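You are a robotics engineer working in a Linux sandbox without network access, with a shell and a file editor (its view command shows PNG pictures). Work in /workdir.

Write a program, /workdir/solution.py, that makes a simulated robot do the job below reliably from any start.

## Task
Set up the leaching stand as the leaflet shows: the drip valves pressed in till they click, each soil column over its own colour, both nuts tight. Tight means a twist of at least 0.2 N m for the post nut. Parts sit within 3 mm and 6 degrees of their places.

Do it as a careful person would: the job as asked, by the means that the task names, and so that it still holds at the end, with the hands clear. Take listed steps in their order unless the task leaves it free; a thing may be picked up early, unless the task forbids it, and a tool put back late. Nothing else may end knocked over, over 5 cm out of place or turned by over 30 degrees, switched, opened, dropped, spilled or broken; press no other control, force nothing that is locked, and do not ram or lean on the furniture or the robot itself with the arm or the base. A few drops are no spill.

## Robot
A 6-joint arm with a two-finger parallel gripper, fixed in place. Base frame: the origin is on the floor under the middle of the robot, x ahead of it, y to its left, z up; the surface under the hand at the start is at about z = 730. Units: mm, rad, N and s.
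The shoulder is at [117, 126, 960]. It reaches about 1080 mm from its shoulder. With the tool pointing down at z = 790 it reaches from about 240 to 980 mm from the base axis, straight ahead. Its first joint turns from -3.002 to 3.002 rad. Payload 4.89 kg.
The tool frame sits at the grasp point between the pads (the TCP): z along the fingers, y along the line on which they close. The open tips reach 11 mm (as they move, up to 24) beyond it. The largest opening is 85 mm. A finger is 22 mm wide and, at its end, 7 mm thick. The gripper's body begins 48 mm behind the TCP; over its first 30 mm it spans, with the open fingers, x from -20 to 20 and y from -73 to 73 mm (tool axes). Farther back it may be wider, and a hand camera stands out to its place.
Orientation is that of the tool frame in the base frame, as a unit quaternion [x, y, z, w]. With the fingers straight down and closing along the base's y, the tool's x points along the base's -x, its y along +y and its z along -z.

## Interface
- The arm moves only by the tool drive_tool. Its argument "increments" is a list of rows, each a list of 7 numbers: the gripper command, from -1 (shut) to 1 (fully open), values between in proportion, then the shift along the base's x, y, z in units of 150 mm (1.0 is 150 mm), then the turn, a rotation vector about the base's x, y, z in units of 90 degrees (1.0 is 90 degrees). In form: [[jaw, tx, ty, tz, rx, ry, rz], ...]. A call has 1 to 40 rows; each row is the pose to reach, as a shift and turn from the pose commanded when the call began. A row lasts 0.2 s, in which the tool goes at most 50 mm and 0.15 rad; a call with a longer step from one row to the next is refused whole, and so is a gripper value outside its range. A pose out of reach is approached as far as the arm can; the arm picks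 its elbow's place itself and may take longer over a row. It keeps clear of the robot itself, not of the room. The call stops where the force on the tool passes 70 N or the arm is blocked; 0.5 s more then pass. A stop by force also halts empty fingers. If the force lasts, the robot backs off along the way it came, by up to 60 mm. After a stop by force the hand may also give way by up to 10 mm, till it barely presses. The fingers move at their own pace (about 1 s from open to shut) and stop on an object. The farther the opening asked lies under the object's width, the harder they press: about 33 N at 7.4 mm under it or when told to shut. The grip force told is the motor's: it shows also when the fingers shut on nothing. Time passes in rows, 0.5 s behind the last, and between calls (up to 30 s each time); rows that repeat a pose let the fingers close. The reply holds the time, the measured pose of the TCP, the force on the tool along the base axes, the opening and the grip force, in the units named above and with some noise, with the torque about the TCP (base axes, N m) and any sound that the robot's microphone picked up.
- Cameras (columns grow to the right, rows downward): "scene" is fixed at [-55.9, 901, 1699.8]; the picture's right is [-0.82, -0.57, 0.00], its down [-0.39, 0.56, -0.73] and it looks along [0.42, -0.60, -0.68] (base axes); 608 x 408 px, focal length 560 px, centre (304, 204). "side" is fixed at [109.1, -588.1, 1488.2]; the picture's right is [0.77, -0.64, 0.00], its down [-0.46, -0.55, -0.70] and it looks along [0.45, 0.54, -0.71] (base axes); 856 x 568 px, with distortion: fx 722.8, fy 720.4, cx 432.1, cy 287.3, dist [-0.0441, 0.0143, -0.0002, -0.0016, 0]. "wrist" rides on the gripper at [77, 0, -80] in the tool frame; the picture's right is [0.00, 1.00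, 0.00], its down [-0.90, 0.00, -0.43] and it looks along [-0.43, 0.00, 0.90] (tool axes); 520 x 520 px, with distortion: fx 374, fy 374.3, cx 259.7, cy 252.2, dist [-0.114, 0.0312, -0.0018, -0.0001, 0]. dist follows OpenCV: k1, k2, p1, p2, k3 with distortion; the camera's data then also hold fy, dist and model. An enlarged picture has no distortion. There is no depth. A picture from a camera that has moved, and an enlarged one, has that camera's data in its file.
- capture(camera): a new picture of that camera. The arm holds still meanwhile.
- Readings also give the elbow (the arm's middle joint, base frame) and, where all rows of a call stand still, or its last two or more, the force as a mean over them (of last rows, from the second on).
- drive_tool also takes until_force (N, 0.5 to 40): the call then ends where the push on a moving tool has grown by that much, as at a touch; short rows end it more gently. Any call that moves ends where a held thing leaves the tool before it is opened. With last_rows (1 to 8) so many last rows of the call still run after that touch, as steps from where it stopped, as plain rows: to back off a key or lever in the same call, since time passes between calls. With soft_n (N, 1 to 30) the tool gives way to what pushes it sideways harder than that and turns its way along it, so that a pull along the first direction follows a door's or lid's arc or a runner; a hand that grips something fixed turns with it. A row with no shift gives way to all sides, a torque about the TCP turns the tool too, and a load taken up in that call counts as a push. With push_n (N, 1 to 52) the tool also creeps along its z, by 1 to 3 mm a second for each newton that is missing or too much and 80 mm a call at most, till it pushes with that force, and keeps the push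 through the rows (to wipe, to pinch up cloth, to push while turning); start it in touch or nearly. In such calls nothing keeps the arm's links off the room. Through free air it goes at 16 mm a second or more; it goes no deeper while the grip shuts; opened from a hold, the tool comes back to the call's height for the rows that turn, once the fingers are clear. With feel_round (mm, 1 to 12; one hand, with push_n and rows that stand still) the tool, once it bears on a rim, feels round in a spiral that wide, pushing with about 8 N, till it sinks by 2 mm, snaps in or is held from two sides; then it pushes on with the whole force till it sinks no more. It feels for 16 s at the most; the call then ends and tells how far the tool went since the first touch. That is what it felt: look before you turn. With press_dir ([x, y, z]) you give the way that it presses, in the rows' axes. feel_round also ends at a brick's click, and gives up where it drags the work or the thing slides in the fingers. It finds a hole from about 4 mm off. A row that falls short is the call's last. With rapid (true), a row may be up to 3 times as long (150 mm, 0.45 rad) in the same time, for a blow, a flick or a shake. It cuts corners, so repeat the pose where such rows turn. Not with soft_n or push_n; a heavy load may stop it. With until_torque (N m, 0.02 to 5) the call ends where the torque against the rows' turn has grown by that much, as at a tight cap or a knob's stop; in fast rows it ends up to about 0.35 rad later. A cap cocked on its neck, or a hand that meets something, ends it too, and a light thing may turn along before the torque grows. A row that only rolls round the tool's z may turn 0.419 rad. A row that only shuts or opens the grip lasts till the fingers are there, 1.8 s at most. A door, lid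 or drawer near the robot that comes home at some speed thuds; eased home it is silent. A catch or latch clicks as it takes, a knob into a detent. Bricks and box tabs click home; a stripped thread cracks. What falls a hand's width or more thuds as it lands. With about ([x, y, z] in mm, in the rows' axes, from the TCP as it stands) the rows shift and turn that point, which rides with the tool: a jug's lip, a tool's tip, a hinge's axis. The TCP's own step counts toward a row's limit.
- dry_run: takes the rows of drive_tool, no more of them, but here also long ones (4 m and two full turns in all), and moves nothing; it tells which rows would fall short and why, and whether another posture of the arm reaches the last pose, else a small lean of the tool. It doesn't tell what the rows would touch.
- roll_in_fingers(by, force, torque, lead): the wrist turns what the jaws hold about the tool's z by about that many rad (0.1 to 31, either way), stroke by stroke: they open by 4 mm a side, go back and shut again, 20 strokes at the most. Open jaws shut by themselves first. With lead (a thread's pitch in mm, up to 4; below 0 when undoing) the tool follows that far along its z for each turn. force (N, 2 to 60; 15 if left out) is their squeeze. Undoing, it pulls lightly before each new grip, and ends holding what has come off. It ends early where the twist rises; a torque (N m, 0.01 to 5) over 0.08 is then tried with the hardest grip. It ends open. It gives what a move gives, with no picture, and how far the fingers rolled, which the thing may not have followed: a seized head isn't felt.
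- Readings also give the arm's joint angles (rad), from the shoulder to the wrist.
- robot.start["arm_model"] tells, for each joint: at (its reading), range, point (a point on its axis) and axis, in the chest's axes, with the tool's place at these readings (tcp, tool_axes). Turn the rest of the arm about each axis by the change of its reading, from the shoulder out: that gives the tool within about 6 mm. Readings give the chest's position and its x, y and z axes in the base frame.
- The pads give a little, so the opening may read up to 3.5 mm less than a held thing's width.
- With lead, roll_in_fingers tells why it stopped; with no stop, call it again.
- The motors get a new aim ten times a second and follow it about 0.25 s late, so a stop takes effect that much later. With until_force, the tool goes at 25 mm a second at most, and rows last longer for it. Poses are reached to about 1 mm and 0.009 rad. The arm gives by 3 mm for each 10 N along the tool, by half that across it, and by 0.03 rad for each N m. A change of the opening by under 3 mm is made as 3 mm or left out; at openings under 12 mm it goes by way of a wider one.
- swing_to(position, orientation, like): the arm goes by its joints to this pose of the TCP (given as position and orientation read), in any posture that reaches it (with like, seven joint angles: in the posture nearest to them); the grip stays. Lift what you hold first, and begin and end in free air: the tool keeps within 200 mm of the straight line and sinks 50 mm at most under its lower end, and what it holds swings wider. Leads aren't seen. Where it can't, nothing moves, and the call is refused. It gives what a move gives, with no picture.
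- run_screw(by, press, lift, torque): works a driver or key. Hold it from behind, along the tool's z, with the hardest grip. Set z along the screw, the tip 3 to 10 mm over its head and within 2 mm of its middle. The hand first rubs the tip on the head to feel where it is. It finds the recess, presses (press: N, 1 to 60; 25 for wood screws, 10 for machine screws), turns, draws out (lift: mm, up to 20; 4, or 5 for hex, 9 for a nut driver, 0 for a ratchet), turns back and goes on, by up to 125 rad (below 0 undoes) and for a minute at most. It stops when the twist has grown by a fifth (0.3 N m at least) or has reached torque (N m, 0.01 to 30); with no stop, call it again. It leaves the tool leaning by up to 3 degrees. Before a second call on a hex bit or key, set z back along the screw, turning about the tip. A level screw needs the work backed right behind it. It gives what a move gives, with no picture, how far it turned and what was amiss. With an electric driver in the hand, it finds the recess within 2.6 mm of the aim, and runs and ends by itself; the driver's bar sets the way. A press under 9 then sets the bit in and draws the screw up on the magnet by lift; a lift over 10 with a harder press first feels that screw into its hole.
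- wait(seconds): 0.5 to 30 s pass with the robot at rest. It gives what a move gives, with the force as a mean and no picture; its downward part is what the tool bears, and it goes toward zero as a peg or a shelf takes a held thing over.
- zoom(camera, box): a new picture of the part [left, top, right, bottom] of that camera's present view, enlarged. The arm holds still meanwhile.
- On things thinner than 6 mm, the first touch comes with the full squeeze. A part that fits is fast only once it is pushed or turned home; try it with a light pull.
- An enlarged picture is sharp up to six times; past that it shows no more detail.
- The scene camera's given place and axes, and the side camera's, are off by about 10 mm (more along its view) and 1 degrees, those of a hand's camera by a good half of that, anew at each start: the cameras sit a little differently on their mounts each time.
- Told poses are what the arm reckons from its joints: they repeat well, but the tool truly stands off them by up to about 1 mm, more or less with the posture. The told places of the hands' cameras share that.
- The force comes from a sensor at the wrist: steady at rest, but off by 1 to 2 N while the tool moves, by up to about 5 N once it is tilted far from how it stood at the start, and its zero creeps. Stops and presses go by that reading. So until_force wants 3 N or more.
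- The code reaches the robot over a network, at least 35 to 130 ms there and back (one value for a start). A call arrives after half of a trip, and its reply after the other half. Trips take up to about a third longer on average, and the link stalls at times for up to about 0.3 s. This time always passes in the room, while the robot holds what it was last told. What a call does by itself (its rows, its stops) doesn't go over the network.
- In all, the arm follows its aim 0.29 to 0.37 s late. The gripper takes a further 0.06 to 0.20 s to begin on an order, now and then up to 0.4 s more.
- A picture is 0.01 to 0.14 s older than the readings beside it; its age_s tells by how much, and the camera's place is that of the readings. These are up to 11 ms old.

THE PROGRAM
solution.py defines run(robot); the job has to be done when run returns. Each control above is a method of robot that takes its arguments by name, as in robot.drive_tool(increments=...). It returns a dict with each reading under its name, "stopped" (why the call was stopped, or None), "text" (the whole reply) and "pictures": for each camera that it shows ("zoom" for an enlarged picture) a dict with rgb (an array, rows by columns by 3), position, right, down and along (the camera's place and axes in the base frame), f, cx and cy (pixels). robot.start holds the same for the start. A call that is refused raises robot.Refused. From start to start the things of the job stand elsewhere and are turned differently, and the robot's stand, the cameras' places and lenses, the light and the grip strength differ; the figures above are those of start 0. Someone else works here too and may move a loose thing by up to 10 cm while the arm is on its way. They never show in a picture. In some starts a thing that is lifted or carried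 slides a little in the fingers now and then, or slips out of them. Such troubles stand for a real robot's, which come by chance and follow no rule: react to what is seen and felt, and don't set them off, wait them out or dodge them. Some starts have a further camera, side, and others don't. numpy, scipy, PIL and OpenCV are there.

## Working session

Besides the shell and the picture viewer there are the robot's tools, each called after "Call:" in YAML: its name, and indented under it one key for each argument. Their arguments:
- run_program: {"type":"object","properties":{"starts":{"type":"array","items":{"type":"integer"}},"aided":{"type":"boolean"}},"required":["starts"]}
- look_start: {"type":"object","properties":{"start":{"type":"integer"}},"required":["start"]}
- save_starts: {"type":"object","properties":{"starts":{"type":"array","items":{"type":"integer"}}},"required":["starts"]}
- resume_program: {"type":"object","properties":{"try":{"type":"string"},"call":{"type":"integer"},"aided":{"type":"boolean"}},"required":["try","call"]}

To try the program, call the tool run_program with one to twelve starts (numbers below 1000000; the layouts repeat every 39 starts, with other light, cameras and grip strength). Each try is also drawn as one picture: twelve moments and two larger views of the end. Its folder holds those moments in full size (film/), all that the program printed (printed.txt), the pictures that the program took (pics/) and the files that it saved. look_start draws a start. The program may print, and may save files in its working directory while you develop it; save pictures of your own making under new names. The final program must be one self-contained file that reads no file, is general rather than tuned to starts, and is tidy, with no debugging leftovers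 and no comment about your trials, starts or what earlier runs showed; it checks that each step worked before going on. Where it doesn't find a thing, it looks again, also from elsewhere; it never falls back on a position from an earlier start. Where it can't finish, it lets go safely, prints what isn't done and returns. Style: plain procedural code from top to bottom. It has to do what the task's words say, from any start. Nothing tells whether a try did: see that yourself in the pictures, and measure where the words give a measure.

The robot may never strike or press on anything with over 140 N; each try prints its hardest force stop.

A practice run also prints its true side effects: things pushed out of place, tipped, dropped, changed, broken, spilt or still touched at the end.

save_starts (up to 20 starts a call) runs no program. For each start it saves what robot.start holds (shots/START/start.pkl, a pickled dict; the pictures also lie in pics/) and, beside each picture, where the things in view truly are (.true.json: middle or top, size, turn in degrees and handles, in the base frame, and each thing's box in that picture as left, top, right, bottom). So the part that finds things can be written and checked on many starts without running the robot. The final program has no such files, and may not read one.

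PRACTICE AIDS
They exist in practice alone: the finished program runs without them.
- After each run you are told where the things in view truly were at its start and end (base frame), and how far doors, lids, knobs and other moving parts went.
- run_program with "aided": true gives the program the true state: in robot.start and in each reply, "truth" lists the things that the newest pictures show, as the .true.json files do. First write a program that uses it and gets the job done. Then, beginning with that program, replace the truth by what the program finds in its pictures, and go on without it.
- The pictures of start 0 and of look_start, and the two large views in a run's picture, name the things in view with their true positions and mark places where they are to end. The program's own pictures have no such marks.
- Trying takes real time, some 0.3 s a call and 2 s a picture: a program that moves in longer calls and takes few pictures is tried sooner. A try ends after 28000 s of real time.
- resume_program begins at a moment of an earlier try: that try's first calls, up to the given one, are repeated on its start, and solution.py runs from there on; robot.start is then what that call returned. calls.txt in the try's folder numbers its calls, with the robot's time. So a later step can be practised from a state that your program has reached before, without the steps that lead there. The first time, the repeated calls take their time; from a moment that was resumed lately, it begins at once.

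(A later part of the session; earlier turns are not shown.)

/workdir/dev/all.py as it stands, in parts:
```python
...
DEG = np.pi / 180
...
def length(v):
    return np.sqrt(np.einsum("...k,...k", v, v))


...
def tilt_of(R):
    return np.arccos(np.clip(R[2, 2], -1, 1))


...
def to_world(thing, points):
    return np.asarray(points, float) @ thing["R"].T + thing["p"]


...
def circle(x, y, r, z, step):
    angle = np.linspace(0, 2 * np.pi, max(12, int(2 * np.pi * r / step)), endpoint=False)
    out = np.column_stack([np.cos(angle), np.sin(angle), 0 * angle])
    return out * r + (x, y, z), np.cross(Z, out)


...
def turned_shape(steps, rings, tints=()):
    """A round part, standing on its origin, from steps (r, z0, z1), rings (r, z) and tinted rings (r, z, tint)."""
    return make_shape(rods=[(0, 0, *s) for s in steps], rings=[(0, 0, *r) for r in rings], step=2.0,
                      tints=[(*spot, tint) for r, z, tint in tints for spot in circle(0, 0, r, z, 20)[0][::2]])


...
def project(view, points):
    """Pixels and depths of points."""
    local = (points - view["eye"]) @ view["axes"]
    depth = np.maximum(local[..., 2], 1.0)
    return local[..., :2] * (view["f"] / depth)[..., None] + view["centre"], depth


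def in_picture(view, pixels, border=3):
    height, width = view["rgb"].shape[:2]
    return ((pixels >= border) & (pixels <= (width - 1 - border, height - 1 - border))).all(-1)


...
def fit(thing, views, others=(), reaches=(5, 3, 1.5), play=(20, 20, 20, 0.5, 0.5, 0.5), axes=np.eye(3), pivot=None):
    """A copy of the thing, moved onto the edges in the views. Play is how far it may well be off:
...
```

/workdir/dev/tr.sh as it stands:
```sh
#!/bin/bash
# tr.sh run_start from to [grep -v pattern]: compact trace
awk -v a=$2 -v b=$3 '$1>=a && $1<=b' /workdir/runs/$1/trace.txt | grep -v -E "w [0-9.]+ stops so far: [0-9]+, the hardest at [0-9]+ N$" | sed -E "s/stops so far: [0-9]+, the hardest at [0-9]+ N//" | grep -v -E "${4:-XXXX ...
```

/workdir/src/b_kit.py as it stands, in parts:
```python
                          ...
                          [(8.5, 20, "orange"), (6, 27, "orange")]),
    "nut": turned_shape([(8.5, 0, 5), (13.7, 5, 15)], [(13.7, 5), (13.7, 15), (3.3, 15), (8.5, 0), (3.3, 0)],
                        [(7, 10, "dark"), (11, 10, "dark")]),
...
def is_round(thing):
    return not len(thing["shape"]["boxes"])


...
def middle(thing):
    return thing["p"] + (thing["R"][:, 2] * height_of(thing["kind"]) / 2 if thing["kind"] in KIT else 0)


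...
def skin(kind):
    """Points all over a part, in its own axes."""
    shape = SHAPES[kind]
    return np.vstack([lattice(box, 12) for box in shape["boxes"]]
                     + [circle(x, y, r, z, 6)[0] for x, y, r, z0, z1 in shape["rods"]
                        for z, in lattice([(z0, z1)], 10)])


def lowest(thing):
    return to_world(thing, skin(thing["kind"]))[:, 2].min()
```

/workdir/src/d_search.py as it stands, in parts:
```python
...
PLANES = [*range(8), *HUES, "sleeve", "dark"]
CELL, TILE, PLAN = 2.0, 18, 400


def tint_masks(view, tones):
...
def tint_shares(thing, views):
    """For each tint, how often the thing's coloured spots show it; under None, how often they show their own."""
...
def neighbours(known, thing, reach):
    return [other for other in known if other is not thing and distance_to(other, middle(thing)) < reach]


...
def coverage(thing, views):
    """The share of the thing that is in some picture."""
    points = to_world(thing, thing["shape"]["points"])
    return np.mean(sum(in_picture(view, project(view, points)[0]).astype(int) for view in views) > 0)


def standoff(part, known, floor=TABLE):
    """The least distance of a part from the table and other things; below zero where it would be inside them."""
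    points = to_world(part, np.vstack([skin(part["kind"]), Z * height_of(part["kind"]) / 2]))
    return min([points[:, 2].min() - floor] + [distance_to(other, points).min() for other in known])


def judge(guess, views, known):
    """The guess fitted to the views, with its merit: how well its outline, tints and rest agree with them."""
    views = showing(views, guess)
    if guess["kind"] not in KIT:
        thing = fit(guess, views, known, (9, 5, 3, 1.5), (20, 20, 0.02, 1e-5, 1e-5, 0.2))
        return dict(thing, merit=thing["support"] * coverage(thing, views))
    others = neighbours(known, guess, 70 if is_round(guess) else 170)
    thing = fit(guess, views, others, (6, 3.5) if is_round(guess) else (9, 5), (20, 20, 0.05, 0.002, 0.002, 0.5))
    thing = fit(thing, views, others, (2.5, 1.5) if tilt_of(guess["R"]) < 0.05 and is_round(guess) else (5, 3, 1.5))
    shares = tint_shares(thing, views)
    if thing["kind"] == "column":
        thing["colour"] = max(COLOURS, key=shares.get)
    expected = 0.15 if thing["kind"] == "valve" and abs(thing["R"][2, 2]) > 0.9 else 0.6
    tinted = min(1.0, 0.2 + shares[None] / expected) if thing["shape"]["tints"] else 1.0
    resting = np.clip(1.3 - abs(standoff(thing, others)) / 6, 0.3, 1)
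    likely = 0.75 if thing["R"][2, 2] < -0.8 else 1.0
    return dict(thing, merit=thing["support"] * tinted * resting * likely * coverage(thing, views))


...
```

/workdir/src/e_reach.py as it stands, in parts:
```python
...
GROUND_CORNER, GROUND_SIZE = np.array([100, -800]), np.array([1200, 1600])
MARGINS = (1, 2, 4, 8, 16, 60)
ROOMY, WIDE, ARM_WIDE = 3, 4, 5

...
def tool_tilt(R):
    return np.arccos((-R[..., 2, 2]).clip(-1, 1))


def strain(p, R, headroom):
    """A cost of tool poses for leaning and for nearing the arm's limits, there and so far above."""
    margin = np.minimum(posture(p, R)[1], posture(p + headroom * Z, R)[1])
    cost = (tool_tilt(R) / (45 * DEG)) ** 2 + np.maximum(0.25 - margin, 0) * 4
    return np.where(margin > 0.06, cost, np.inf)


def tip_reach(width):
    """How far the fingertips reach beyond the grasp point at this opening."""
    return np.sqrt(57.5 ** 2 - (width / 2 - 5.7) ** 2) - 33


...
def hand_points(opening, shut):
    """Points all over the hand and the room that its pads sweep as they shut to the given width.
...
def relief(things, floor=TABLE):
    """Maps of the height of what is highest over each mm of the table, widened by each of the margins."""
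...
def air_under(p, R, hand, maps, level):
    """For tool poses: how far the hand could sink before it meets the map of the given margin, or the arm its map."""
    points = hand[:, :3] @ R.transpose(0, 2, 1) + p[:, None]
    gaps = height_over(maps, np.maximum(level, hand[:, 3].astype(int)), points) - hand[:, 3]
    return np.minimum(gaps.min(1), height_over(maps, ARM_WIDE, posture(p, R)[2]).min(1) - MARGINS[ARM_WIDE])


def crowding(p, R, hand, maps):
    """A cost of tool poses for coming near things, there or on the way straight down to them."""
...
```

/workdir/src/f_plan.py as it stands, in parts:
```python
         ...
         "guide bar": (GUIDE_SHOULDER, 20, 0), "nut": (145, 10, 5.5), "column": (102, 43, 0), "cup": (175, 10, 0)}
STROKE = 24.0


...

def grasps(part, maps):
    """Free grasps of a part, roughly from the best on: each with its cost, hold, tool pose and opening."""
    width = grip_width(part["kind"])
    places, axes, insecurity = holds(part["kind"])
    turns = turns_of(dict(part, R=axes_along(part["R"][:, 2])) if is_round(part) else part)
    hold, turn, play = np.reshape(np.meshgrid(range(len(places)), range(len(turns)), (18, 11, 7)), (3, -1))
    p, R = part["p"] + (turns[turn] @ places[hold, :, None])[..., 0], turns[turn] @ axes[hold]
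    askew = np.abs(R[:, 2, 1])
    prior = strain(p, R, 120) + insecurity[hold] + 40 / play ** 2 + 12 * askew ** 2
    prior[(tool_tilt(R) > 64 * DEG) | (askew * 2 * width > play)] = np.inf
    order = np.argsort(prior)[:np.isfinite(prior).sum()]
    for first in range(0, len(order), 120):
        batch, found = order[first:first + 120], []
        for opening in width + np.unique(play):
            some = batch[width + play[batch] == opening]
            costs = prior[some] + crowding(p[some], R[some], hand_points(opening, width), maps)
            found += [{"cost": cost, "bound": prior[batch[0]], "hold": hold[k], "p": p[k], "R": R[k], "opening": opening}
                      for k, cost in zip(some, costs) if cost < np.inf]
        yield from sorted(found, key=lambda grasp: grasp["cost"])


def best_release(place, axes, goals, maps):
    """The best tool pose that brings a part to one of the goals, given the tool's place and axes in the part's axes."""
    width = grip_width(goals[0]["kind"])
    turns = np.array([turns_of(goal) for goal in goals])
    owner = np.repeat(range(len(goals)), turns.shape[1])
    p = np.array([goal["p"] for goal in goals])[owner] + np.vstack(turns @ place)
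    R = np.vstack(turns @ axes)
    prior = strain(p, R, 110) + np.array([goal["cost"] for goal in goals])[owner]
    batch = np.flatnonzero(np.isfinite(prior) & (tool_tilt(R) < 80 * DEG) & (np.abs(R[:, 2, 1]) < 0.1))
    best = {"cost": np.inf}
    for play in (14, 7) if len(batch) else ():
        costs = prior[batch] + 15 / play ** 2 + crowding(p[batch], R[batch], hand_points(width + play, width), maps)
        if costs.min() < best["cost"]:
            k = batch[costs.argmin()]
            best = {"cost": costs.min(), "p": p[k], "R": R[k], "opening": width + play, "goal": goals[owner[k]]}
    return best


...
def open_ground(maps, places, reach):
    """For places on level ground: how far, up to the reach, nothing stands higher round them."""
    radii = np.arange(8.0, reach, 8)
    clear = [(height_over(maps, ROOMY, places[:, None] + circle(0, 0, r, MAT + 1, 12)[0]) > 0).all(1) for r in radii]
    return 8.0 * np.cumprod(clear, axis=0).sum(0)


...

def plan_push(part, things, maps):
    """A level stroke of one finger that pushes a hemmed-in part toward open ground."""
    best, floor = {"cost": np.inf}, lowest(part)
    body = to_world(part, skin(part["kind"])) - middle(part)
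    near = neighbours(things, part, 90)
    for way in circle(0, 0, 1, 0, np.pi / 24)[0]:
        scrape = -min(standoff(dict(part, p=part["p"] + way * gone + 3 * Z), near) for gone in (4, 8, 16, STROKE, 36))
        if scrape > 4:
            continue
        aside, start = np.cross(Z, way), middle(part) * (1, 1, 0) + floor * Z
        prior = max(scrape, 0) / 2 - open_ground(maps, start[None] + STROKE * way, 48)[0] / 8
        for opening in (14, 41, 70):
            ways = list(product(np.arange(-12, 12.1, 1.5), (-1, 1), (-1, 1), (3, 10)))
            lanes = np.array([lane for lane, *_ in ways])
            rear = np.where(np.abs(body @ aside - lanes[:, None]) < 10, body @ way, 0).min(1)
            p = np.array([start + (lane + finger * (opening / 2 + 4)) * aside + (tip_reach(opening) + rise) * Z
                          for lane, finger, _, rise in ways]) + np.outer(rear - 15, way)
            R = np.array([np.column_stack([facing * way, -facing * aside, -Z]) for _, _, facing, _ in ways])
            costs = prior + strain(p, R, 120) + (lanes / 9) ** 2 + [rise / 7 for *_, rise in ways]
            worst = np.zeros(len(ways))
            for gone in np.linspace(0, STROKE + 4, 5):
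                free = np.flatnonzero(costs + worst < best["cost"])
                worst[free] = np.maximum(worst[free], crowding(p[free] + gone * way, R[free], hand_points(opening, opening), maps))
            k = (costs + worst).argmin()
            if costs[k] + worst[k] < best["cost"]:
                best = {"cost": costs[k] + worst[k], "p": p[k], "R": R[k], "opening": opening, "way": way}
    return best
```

```bash
cd /workdir/dev && bash tr.sh 017_start8 600 2000 'fit stand|pick ->|fit_one|check_seat [a-z]' | cut -c1-150 | head -120; echo; bash tr.sh 017_start0 600 800 'fit stand|pick ->|check_seat [a-z]|new' | cut -c1-170 | head -70
```

```text
602 . [721.3 56. 864.5] F [-.2 .3 9.2] w .0 heard: snap
607 press_valve -> True
607 check_seat valve -82.5
613 fit valve d [.4 -.2 -.8] rot [.8 1.1 0] s0.56
613 check_seat -> True
619 confirm -> <guide bar [697.2 396. 749.7] ax[0 0 100] m0.84 s0.84 T[-1.2 -1. .3]>
619 pick guide bar {c0.1 p[697.3 396. 767.4] tilt0 o58}
625 fit guide bar d [0 -.3 0] rot [0 -.1 0] s0.85
626 lower [697.3 396. 767.4] 7 -> -.4
632 load d [.5 0 0] rot .1 s0.68 T[-1. .5 -.2]
632 insert {c0.1 p[662.1 -2.1 887.2] tilt0 o54}
634 lower [662.1 -2.1 885.2] 10 -> 2.1
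634 insert -> True
636 check_seat guide bar .0
642 fit guide bar d [-.9 .4 -1.] rot [-1.9 -2.3 -.1] s0.73
642 check_seat -> True
648 confirm -> <nut [746.1 -334.8 746.1] ax[5 -2 100] m0.62 s0.62>
648 pick nut {c0.2 p[747.3 -335.5 765.6] tilt3 o44}
653 fit nut d [-.2 .2 0] rot [0 0 -.5] s0.63
654 lower [747.3 -335.5 765.6] 7 -> .1
660 load d [-1.6 0 1.4] rot .6 s0.61 
660 insert {c0.1 p[755. 91.9 909.] tilt0 o40}
664 . [754.2 91.3 907.5] F [.2 -.6 .6] w 26.0 stop
664 lower [755. 91.9 907.] 10 -> .5
664 insert -> True
666 tighten_nut -130.0
670 lower [754.3 91.3 908.4] 6 -> -.0
671 . [752.8 90.3 905.8] F [.5 -.5 .5] w 39.3 fingers rolled: 16.057 | strokes: 6
672 . [753.1 90.5 903.5] F [.6 -.7 .3] w 39.3 fingers rolled: 15.708 | strokes: 6
673 . [753.1 90.7 903.2] F [.1 -.7 .6] w 39.3 fingers rolled: 6.301 | strokes: 5 | stopped: the twist at the wrist rose to the torque asked for
674 tighten_nut -> True
674 check_seat nut -130.0
681 fit nut d [-.3 .8 -.6] rot [.3 1.9 0] s0.69
681 check_seat -> True
687 confirm -> <nut [614.3 -362.4 745.5] ax[5 0 100] m0.66 s0.66>
687 pick nut {c0.2 p[615.3 -362.4 764.9] tilt3 o44}
693 fit nut d [.2 .2 0] rot [0 0 -.3] s0.69
694 lower [615.3 -362.4 764.9] 7 -> .3
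700 load d [.2 0 .2] rot 1.8 s0.65 
700 insert {c0.1 p[570.5 -93.5 907.9] tilt1 o40}
702 . [570.1 -93. 912.5] F [.1 -.7 .3] w 26.9 stop
704 . [570.1 -93. 912.5] F [.1 -.8 .9] w 26.9 stop
704 lower [570.5 -93.5 905.9] 10 -> 6.6
705 . [571.4 -95.9 907.8] F [.6 -.8 8.] w 26.9 the tool went since the first touch: [1.4, -3.0, -4.7] | stopped in row 3: it sank and bears again, or 
706 lower [571.4 -95.9 905.9] 10 -> 1.9
706 insert -> True
708 tighten_nut 130.0
712 lower [570.2 -93.7 908.4] 6 -> -.3
713 . [571.4 -95.7 907.6] F [.4 -.7 .6] w 39.3 fingers rolled: 16.406 | strokes: 6
714 . [571.4 -95.4 906.3] F [.7 -.9 .4] w 39.3 fingers rolled: 15.708 | strokes: 6
715 . [571.5 -95.6 905.3] F [.4 -.6 .2] w 39.3 fingers rolled: 5.341 | strokes: 4 | stopped: the twist at the wrist rose to the torque asked for
716 tighten_nut -> True
716 check_seat nut 130.0
723 fit nut d [.1 0 .1] rot [2.7 -1.2 0] s0.65
723 check_seat -> True
729 confirm -> <column [765.6 -212.8 778.6] ax[1 0 100] m0.63 s0.63 T[-.6 -.2 .4]>
729 pick column {c0.2 p[767.3 -213.8 815.3] tilt0 o42}
736 fit column d [1.1 -.1 0] rot [0 0 0] s0.68
737 lower [767.3 -213.8 815.3] 7 -> -.2
743 load d [-1.5 0 .3] rot -.6 s0.66 T[.4 1.5 1.6]
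743 insert {c0.1 p[681.2 17.1 910.2] tilt0 o38}
747 lower [681.2 17.1 908.2] 10 -> .6
747 insert -> True
749 check_seat column -27.5
756 fit column d [.5 -.5 -.6] rot [-.6 -.8 0] s0.57
756 check_seat -> True
762 confirm -> <column [723.8 -188.7 778.7] ax[0 -1 100] m0.61 s0.61 T[-.8 -.3 .3]>
762 pick column {c0.2 p[723.2 -187.3 815.4] tilt0 o42}
769 fit column d [-.3 .5 0] rot [0 0 -1.1] s0.69
770 lower [723.2 -187.3 815.4] 7 -> .2
777 load d [-.6 0 1.1] rot .4 s0.62 T[.1 1. 2.]
777 insert {c0.1 p[642.9 -22.1 911.4] tilt0 o38}
779 lower [642.9 -22.1 909.4] 10 -> .3
779 insert -> True
781 check_seat column 27.5
788 fit column d [.7 -1. -.3] rot [-1. 0 0] s0.57
788 check_seat -> True
794 confirm -> <column [854.5 -356.6 770.8] ax[1 0 100] m0.65 s0.65 T[-.5 -.4 1.2]>
794 pick column {c0.2 p[852.9 -356.4 801.5] tilt0 o42}
800 fit column d [-.3 -.3 0] rot [0 0 -.6] s0.71
801 lower [852.9 -356.4 801.5] 7 -> .4
808 load d [-2.4 0 .8] rot .3 s0.66 T[-1.8 -1.4 .9]
808 insert {c0.1 p[720.4 56.8 905.4] tilt0 o38}
811 lower [720.4 56.8 903.4] 10 -> .8
811 insert -> True
813 check_seat column -82.5
820 fit column d [-1.5 -1.1 -.7] rot [-.6 .9 0] s0.59
820 check_seat -> True
826 confirm -> <column [908.9 -298. 742.] ax[100 -5 -1] m0.60 s0.60 T[-.9 0 0]>
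826 make_room column 
826 shift_aside column 
826 pick column {c2.2 p[871.1 -296.2 759.7] tilt29 o35}
833 fit column d [-.3 -.6 0] rot [0 0 .2] s0.69
834 lower [871.1 -296.2 759.7] 7 -> -.9
836 put_down [36]
841 load d [-1. 0 .6] rot -1.7 s0.67 T[-.7 -.2 1.4]
843 . [653.2 251.6 766.2] F [-1.6 .5 -.8] w 24.0 stop
843 lower [653. 251.5 764.2] 5 -> 2.0
845 shift_aside -> True
853 confirm -> <column [618.1 239.1 749.3] ax[-94 -34 0] m0.61 s0.61 T[-1.1 -1.1 .7]>
853 pick column {c1.1 p[586. 227.7 766.5] tilt30 o42}
859 fit column d [1.5 .3 0] rot [0 0 0] s0.67
860 lower [586. 227.7 766.5] 7 -> -1.2
866 load d [-.5 0 .9] rot .5 s0.65 T[-.9 .1 2.1]
866 insert {c1.9 p[607.6 -77.3 908.5] tilt59 o38}
871 lower [607.6 -77.3 906.5] 10 -> .3
871 insert -> True
873 check_seat column 82.5
881 fit column d [.3 .6 -.2] rot [1. 1. 0] s0.58
881 check_seat -> True
887 confirm -> <cup [731. -270.7 757.3] ax[0 -1 100] m0.67 s0.67 T[-1. -.3 .7]>
887 pick cup {c0.2 p[731. -270.8 771.5] tilt0 o54}
894 fit cup d [-.2 .5 0] rot [0 0 -.1] s0.68
895 lower [731. -270.8 771.5] 7 -> .3
901 load d [-.1 0 .7] rot 1.0 s0.68 T[-1.3 -.7 .9]
901 insert {c0.1 p[719.7 55.4 940.1] tilt0 o50}
906 lower [719.7 55.4 938.1] 10 -> 1.1
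906 insert -> True
908 check_seat cup -82.5
915 fit cup d [-1. .2 -.5] rot [-.1 .1 0] s0.67

605 fit valve d [.7 0 -.4] rot [.4 .2 0] s0.56
605 check_seat -> True
605 fit_one valve [1]
612 confirm -> <valve [646.5 -277.2 748.2] ax[-91 42 -1] m0.60 s0.60>
612 make_room valve 
612 shift_aside valve 
612 shift_aside -> False
612 push {c0.9 p[682.2 -307.7 763.6] tilt0 o41}
617 lower [682.2 -307.7 763.6] 6 -> .1
620 fit_one valve [1]
627 confirm -> None
627 search_near [665.6 -285.9 748.5]
640 confirm -> <cup [671.1 -392.7 746.9] ax[9 -100 1] m0.64 s0.64 T[-.1 -.3 .1]>
640 confirm -> <column [526. -316.9 779.1] ax[-1 0 100] m0.60 s0.60 T[0 -.1 -.1]>
640 confirm -> <cup [694.5 -199.7 757.3] ax[-1 0 100] m0.56 s0.56 T[-.5 -.3 .7]>
640 confirm -> <column [704.8 -154.3 770.9] ax[-1 -1 100] m0.55 s0.55 T[-.8 -.7 1.1]>
640 missing {} cpu 0
640 fit_one valve [1]
646 confirm -> <valve [630.9 -270.3 748.2] ax[-42 91 0] m0.64 s0.64>
646 make_room valve 
646 shift_aside valve 
646 shift_aside -> False
646 push {c-.3 p[659.4 -253.9 763.7] tilt0 o41}
652 lower [659.4 -253.9 763.7] 6 -> .7
655 fit_one valve [1]
663 confirm -> None
663 search_near [639.7 -289.4 748.1]
676 confirm -> <column [618.2 -143.7 779.1] ax[-1 -1 100] m0.58 s0.58 T[-1.2 -.3 -.1]>
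676 confirm -> <cup [671.1 -392.9 747.] ax[9 -100 1] m0.64 s0.64 T[-.1 -.1 0]>
676 confirm -> <column [526. -317. 778.4] ax[0 0 100] m0.60 s0.60 T[0 0 .6]>
676 confirm -> <cup [694.4 -199.9 757.3] ax[0 0 100] m0.55 s0.55 T[-.4 -.1 .7]>
676 confirm -> <column [704.8 -154.5 771.2] ax[-1 -1 100] m0.53 s0.53 T[-.8 -.5 .8]>
676 missing {} cpu 0
676 fit_one valve [1]
683 confirm -> <valve [613.5 -263. 747.6] ax[22 98 0] m0.62 s0.62>
683 make_room valve 
683 shift_aside valve 
683 pick valve {c3.7 p[613.1 -264.9 764.8] tilt0 o27}
686 fit valve d [0 .2 0] rot [0 0 -.1] s0.57
687 lower [613.1 -264.9 764.8] 7 -> .3
689 put_down [36]
693 load d [-1.6 0 3.3] rot -1.8 s0.57 T-
695 lower [581.6 323. 766.8] 5 -> .8
697 shift_aside -> True
697 fit_one valve [1]
705 confirm -> <valve [578.5 321.7 747.9] ax[-87 -49 -1] m0.61 s0.61>
705 pick valve {c1.3 p[568.6 316.1 767.1] tilt30 o38}
712 fit valve d [.3 0 0] rot [0 0 0] s0.61
713 lower [568.6 316.1 767.1] 7 -> .6
719 load d [-.2 0 1.5] rot 1.3 s0.63 T-
719 insert {c1.9 p[558.5 59.8 840.4] tilt58 o34}
724 . [558.9 60.2 844.9] F [1.6 1.9 -.7] w 19.2 | stop
726 lower [558.5 59.8 838.4] 10 -> 2.3
726 insert -> True
728 press_valve 27.5
736 press_valve -> False
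736 check_seat valve 27.5
742 fit valve d [-1.9 1.9 1.] rot [0 -1.3 0] s0.14
742 check_seat -> False
742 fit_one valve [1]
742 survey 
```

```bash
cd /workdir && python - <<'EOF'
import re
def sub(f,a,b,n=1):
    s=open(f).read(); assert s.count(a)>=1,(f,a); open(f,'w').write(s.replace(a,b) if n==0 else s.replace(a,b,n))
# nut model
sub('src/b_kit.py','turned_shape([(8.5, 0, 5), (13.7, 5, 15)], [(13.7, 5), (13.7, 15), (3.3, 15), (8.5, 0), (3.3, 0)],',
 'turned_shape([(8.5, 0, 5.5), (13.5, 5.5, 15)], [(13.5, 5.5), (13.1, 15), (3.9, 15), (8.5, 0), (3.9, 0)],')
# coverage, upright snap, reach
sub('src/d_search.py','''    """The share of the thing that is in some picture."""
    points = to_world(thing, thing["shape"]["points"])
    return np.mean(sum(in_picture(view, project(view, points)[0]).astype(int) for view in views) > 0)''',
'''    """The share of the thing that two pictures show; what only one shows counts by half."""
    points = to_world(thing, thing["shape"]["points"])
    return np.mean(np.minimum(sum(in_picture(view, project(view, points)[0]) / 2 for view in views), 1))''')
sub('src/d_search.py','''        thing = fit(guess, views, known, (9, 5, 3, 1.5), (20, 20, 0.02, 1e-5, 1e-5, 0.2))''','''        thing = fit(guess, views, known, (9, 5, 3, 1.5), ON_TABLE)''')
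sub('src/d_search.py','''    shares = tint_shares(thing, views)
    if thing["kind"] == "column":''','''    if is_round(thing) and tilt_of(thing["R"]) < 6 * DEG:
        thing = fit(dict(thing, R=np.eye(3)), views, others, (2.5, 1.5), (5, 5, 5, 1e-4, 1e-4, 1e-4))
    shares = tint_shares(thing, views)
    if thing["kind"] == "column":''')
sub('src/d_search.py','''    likely = 0.75 if thing["R"][2, 2] < -0.8 else 1.0''','''    likely = 0.3 if length(thing["p"][:2]) > 1150 else 0.75 if thing["R"][2, 2] < -0.8 else 1.0''')
sub('src/d_search.py','''CELL, TILE, PLAN = 2.0, 18, 400
''','''CELL, TILE, PLAN = 2.0, 18, 400
ON_TABLE = (20, 20, 0.01, 1e-5, 1e-5, 0.2)
''')
# arm clearance
sub('src/e_reach.py','MARGINS = (1, 2, 4, 8, 16, 60)\nROOMY, WIDE, ARM_WIDE = 3, 4, 5','MARGINS = (1, 2, 4, 8, 16, 66)\nROOMY, WIDE, ARM_WIDE = 3, 4, 5\nARM_DEPTH = 95.0')
sub('src/e_reach.py','.min(1) - MARGINS[ARM_WIDE])','.min(1) - ARM_DEPTH)')
# plans
sub('src/f_plan.py','(tool_tilt(R) < 80 * DEG)','(tool_tilt(R) < STEEPEST + 3 * DEG)')
sub('src/f_plan.py','(tool_tilt(R) > 64 * DEG)','(tool_tilt(R) > STEEPEST)')
sub('src/f_plan.py','STROKE = 24.0\n','STROKE, STEEPEST = 24.0, 64 * DEG\n')
sub('src/f_plan.py','''def grasps(part, maps):''','''def staleness(part, p, R):
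    """A cost of tool poses for being like those in which the hand already failed at this part."""
    unlike = [length(p - place) / 15 + length((R - axes).reshape(-1, 9)) for place, axes in part.get("failed", ())]
    return sum(3 * np.maximum(1 - distance, 0) for distance in unlike)


def grasps(part, maps):''')
sub('src/f_plan.py','prior = strain(p, R, 120) + insecurity[hold] + 40','prior = strain(p, R, 120) + staleness(part, p, R) + insecurity[hold] + 40')
s=open('src/f_plan.py').read()
i=s.index('def plan_push')
s=s[:i]+'''def plan_push(part, things):
    """A level stroke of one finger, edge first, that pushes a hemmed-in part toward open ground."""
    best, maps, near = {"cost": np.inf}, relief(things), neighbours(things, part, 90)
    body = to_world(part, skin(part["kind"])) - middle(part)
    start = np.r_[middle(part)[:2], lowest(part)]
    lane, finger, facing, rise = np.reshape(np.meshgrid(np.arange(-12, 12.1, 1.5), (-1, 1), (-1, 1), (3, 8)), (4, -1))
    for way in circle(0, 0, 1, 0, np.pi / 24)[0]:
        gaps = [standoff(dict(part, p=part["p"] + gone * way + 4 * Z), near) for gone in (0, 4, 8, 16, STROKE, 32)]
        scrape = min(gaps[0], 0) - min(gaps[1:])
        if scrape > 0.5:
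            continue
        aside = np.cross(Z, way)
        rear = np.where(np.abs(body @ aside - lane[:, None]) < 10, body @ way, 0).min(1)
        R = np.array([np.column_stack([sign * way, -sign * aside, -Z]) for sign in facing])
        prior = scrape / 2 - open_ground(maps, start[None] + STROKE * way, 48)[0] / 8 + (lane / 9) ** 2 + rise / 5
        for opening in (14, 41, 70):
            p = start + np.column_stack([rear - 15, lane + finger * (opening / 2 + 4), rise + tip_reach(opening)]) \\
                @ [way, aside, Z]
            costs, worst = prior + strain(p, R, 120) + staleness(part, p, R), np.zeros(len(p))
            for gone in np.linspace(0, STROKE + 4, 5):
                free = np.flatnonzero(costs + worst < best["cost"])
                crowded = crowding(p[free] + gone * way, R[free], hand_points(opening, opening), maps)
                worst[free] = np.maximum(worst[free], crowded)
            k = (costs + worst).argmin()
            if costs[k] + worst[k] < best["cost"]:
                best = {"cost": costs[k] + worst[k], "p": p[k], "R": R[k], "opening": opening, "way": way}
    return best

'''
open('src/f_plan.py','w').write(s)
EOF
cat dev/t13.py dev/t11.py dev/par.sh; ls runs/017_start0 | grep -v pkl
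```

```text
from t11 import *
ORDER=(('vial',STATIONS),('valve bar',(0,)),('valve',STATIONS),('guide bar',(0,)),('nut',POSTS),('column',STATIONS),('cup',STATIONS))
for s in map(int,sys.argv[1:]):
    W=K(s); st=W[0]; msg='%d:'%s; t00=time.time(); mats=[t for t in W if 'mat' in t['kind']]
    for kind,xs in ORDER:
        xs=list(xs); parts=sorted([t for t in W if t['kind']==kind],key=lambda t:t['R'][2,2]); fails=0
        while parts:
            t=parts.pop(0); others=[o for o in W if o is not t]; maps=relief(others)
            X_=[STATIONS[COLOURS.index(t['colour'])]] if kind=='column' else xs
            t0=time.time(); pl=plan_move(t,[seat_of(st,kind,x,SEATS[kind][2]) for x in X_],maps)
            if pl['cost']>99 and fails<len(parts): parts.append(t); fails+=1; continue
            fails=0
            if pl['cost']>99:
                r=plan_move(t,resting_places(kind,mats,maps),maps); x=X_[0]
                if r['cost']<99: how='relay%.1f/%.1f'%(r['grasp']['cost'],r['release']['cost'])
                else:
                    q=plan_push(t,others,maps); how='push%.1f'%q['cost']
                    if next(grasps(t,relief(W[:4])),None): how+=' BLOCKER'
                msg+=' [%s %s %s %ds]'%(kind,middle(t).astype(int),how,time.time()-t0)
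            else:
                g,r=pl['grasp'],pl['release']; x=r['goal']['station']
                if g['cost']+r['cost']>6.5: msg+=' (%s %.1f/%d %.1f/%d)'%(kind,g['cost'],tool_tilt(g['R'])/DEG,r['cost'],tool_tilt(r['R'])/DEG)
            if x in xs: xs.remove(x)
            W=others+[seat_of(st,kind,x)]
    print(msg,int(time.time()-t00),flush=True)
from t6 import *
def K(s): return [dict(t,shape=SHAPES[t['kind']]) for t in pickle.load(open(f'/workdir/data/known{s}.pkl','rb'))]
if __name__=='__main__':
  for s,k,c,a in ((21,'column',(968,-185,772),Z),(18,'vial',(494,127,744),(-.95,-.3,0)),(17,'vial',(411,228,744),(-1,0,0))):
    st,err,V,F,C=load(s); known=[t for t in K(s) if length(middle(t)-c)>50]
    t=thing_at(k,c-unit(np.array(a))*height_of(k)/2,axes_along(a)); V=[explain(v,known) for v in V]
    j=judge(t,V,known); print(len(showing(V,t)),j['merit'],j['support'],coverage(j,V),standoff(j,known),ground_seen(V,750),V[0]['centre'])
    print([(int(g['score']),middle(g).astype(int)) for g in guess_round(k,V,[plan_of(v) for v in V],known,6)])
  import cProfile,pstats
  st,err,V,F,C=load(2); known=K(2)[:4]
  cProfile.run('find_parts(V,known,KIT)','/tmp/prof'); pstats.Stats('/tmp/prof').sort_stats('tottime').print_stats(12)
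export OMP_NUM_THREADS=1 OPENBLAS_NUM_THREADS=1; (python $1 $(seq 0 12) > /tmp/a.txt 2>&1 &  python $1 $(seq 13 25) > /tmp/b.txt 2>&1; wait); cat /tmp/a.txt /tmp/b.txt | sed 's/\([ \/]\)0\./\1./g'
calls.txt
film
film.png
pics
printed.txt
solution.py
trace.txt
```

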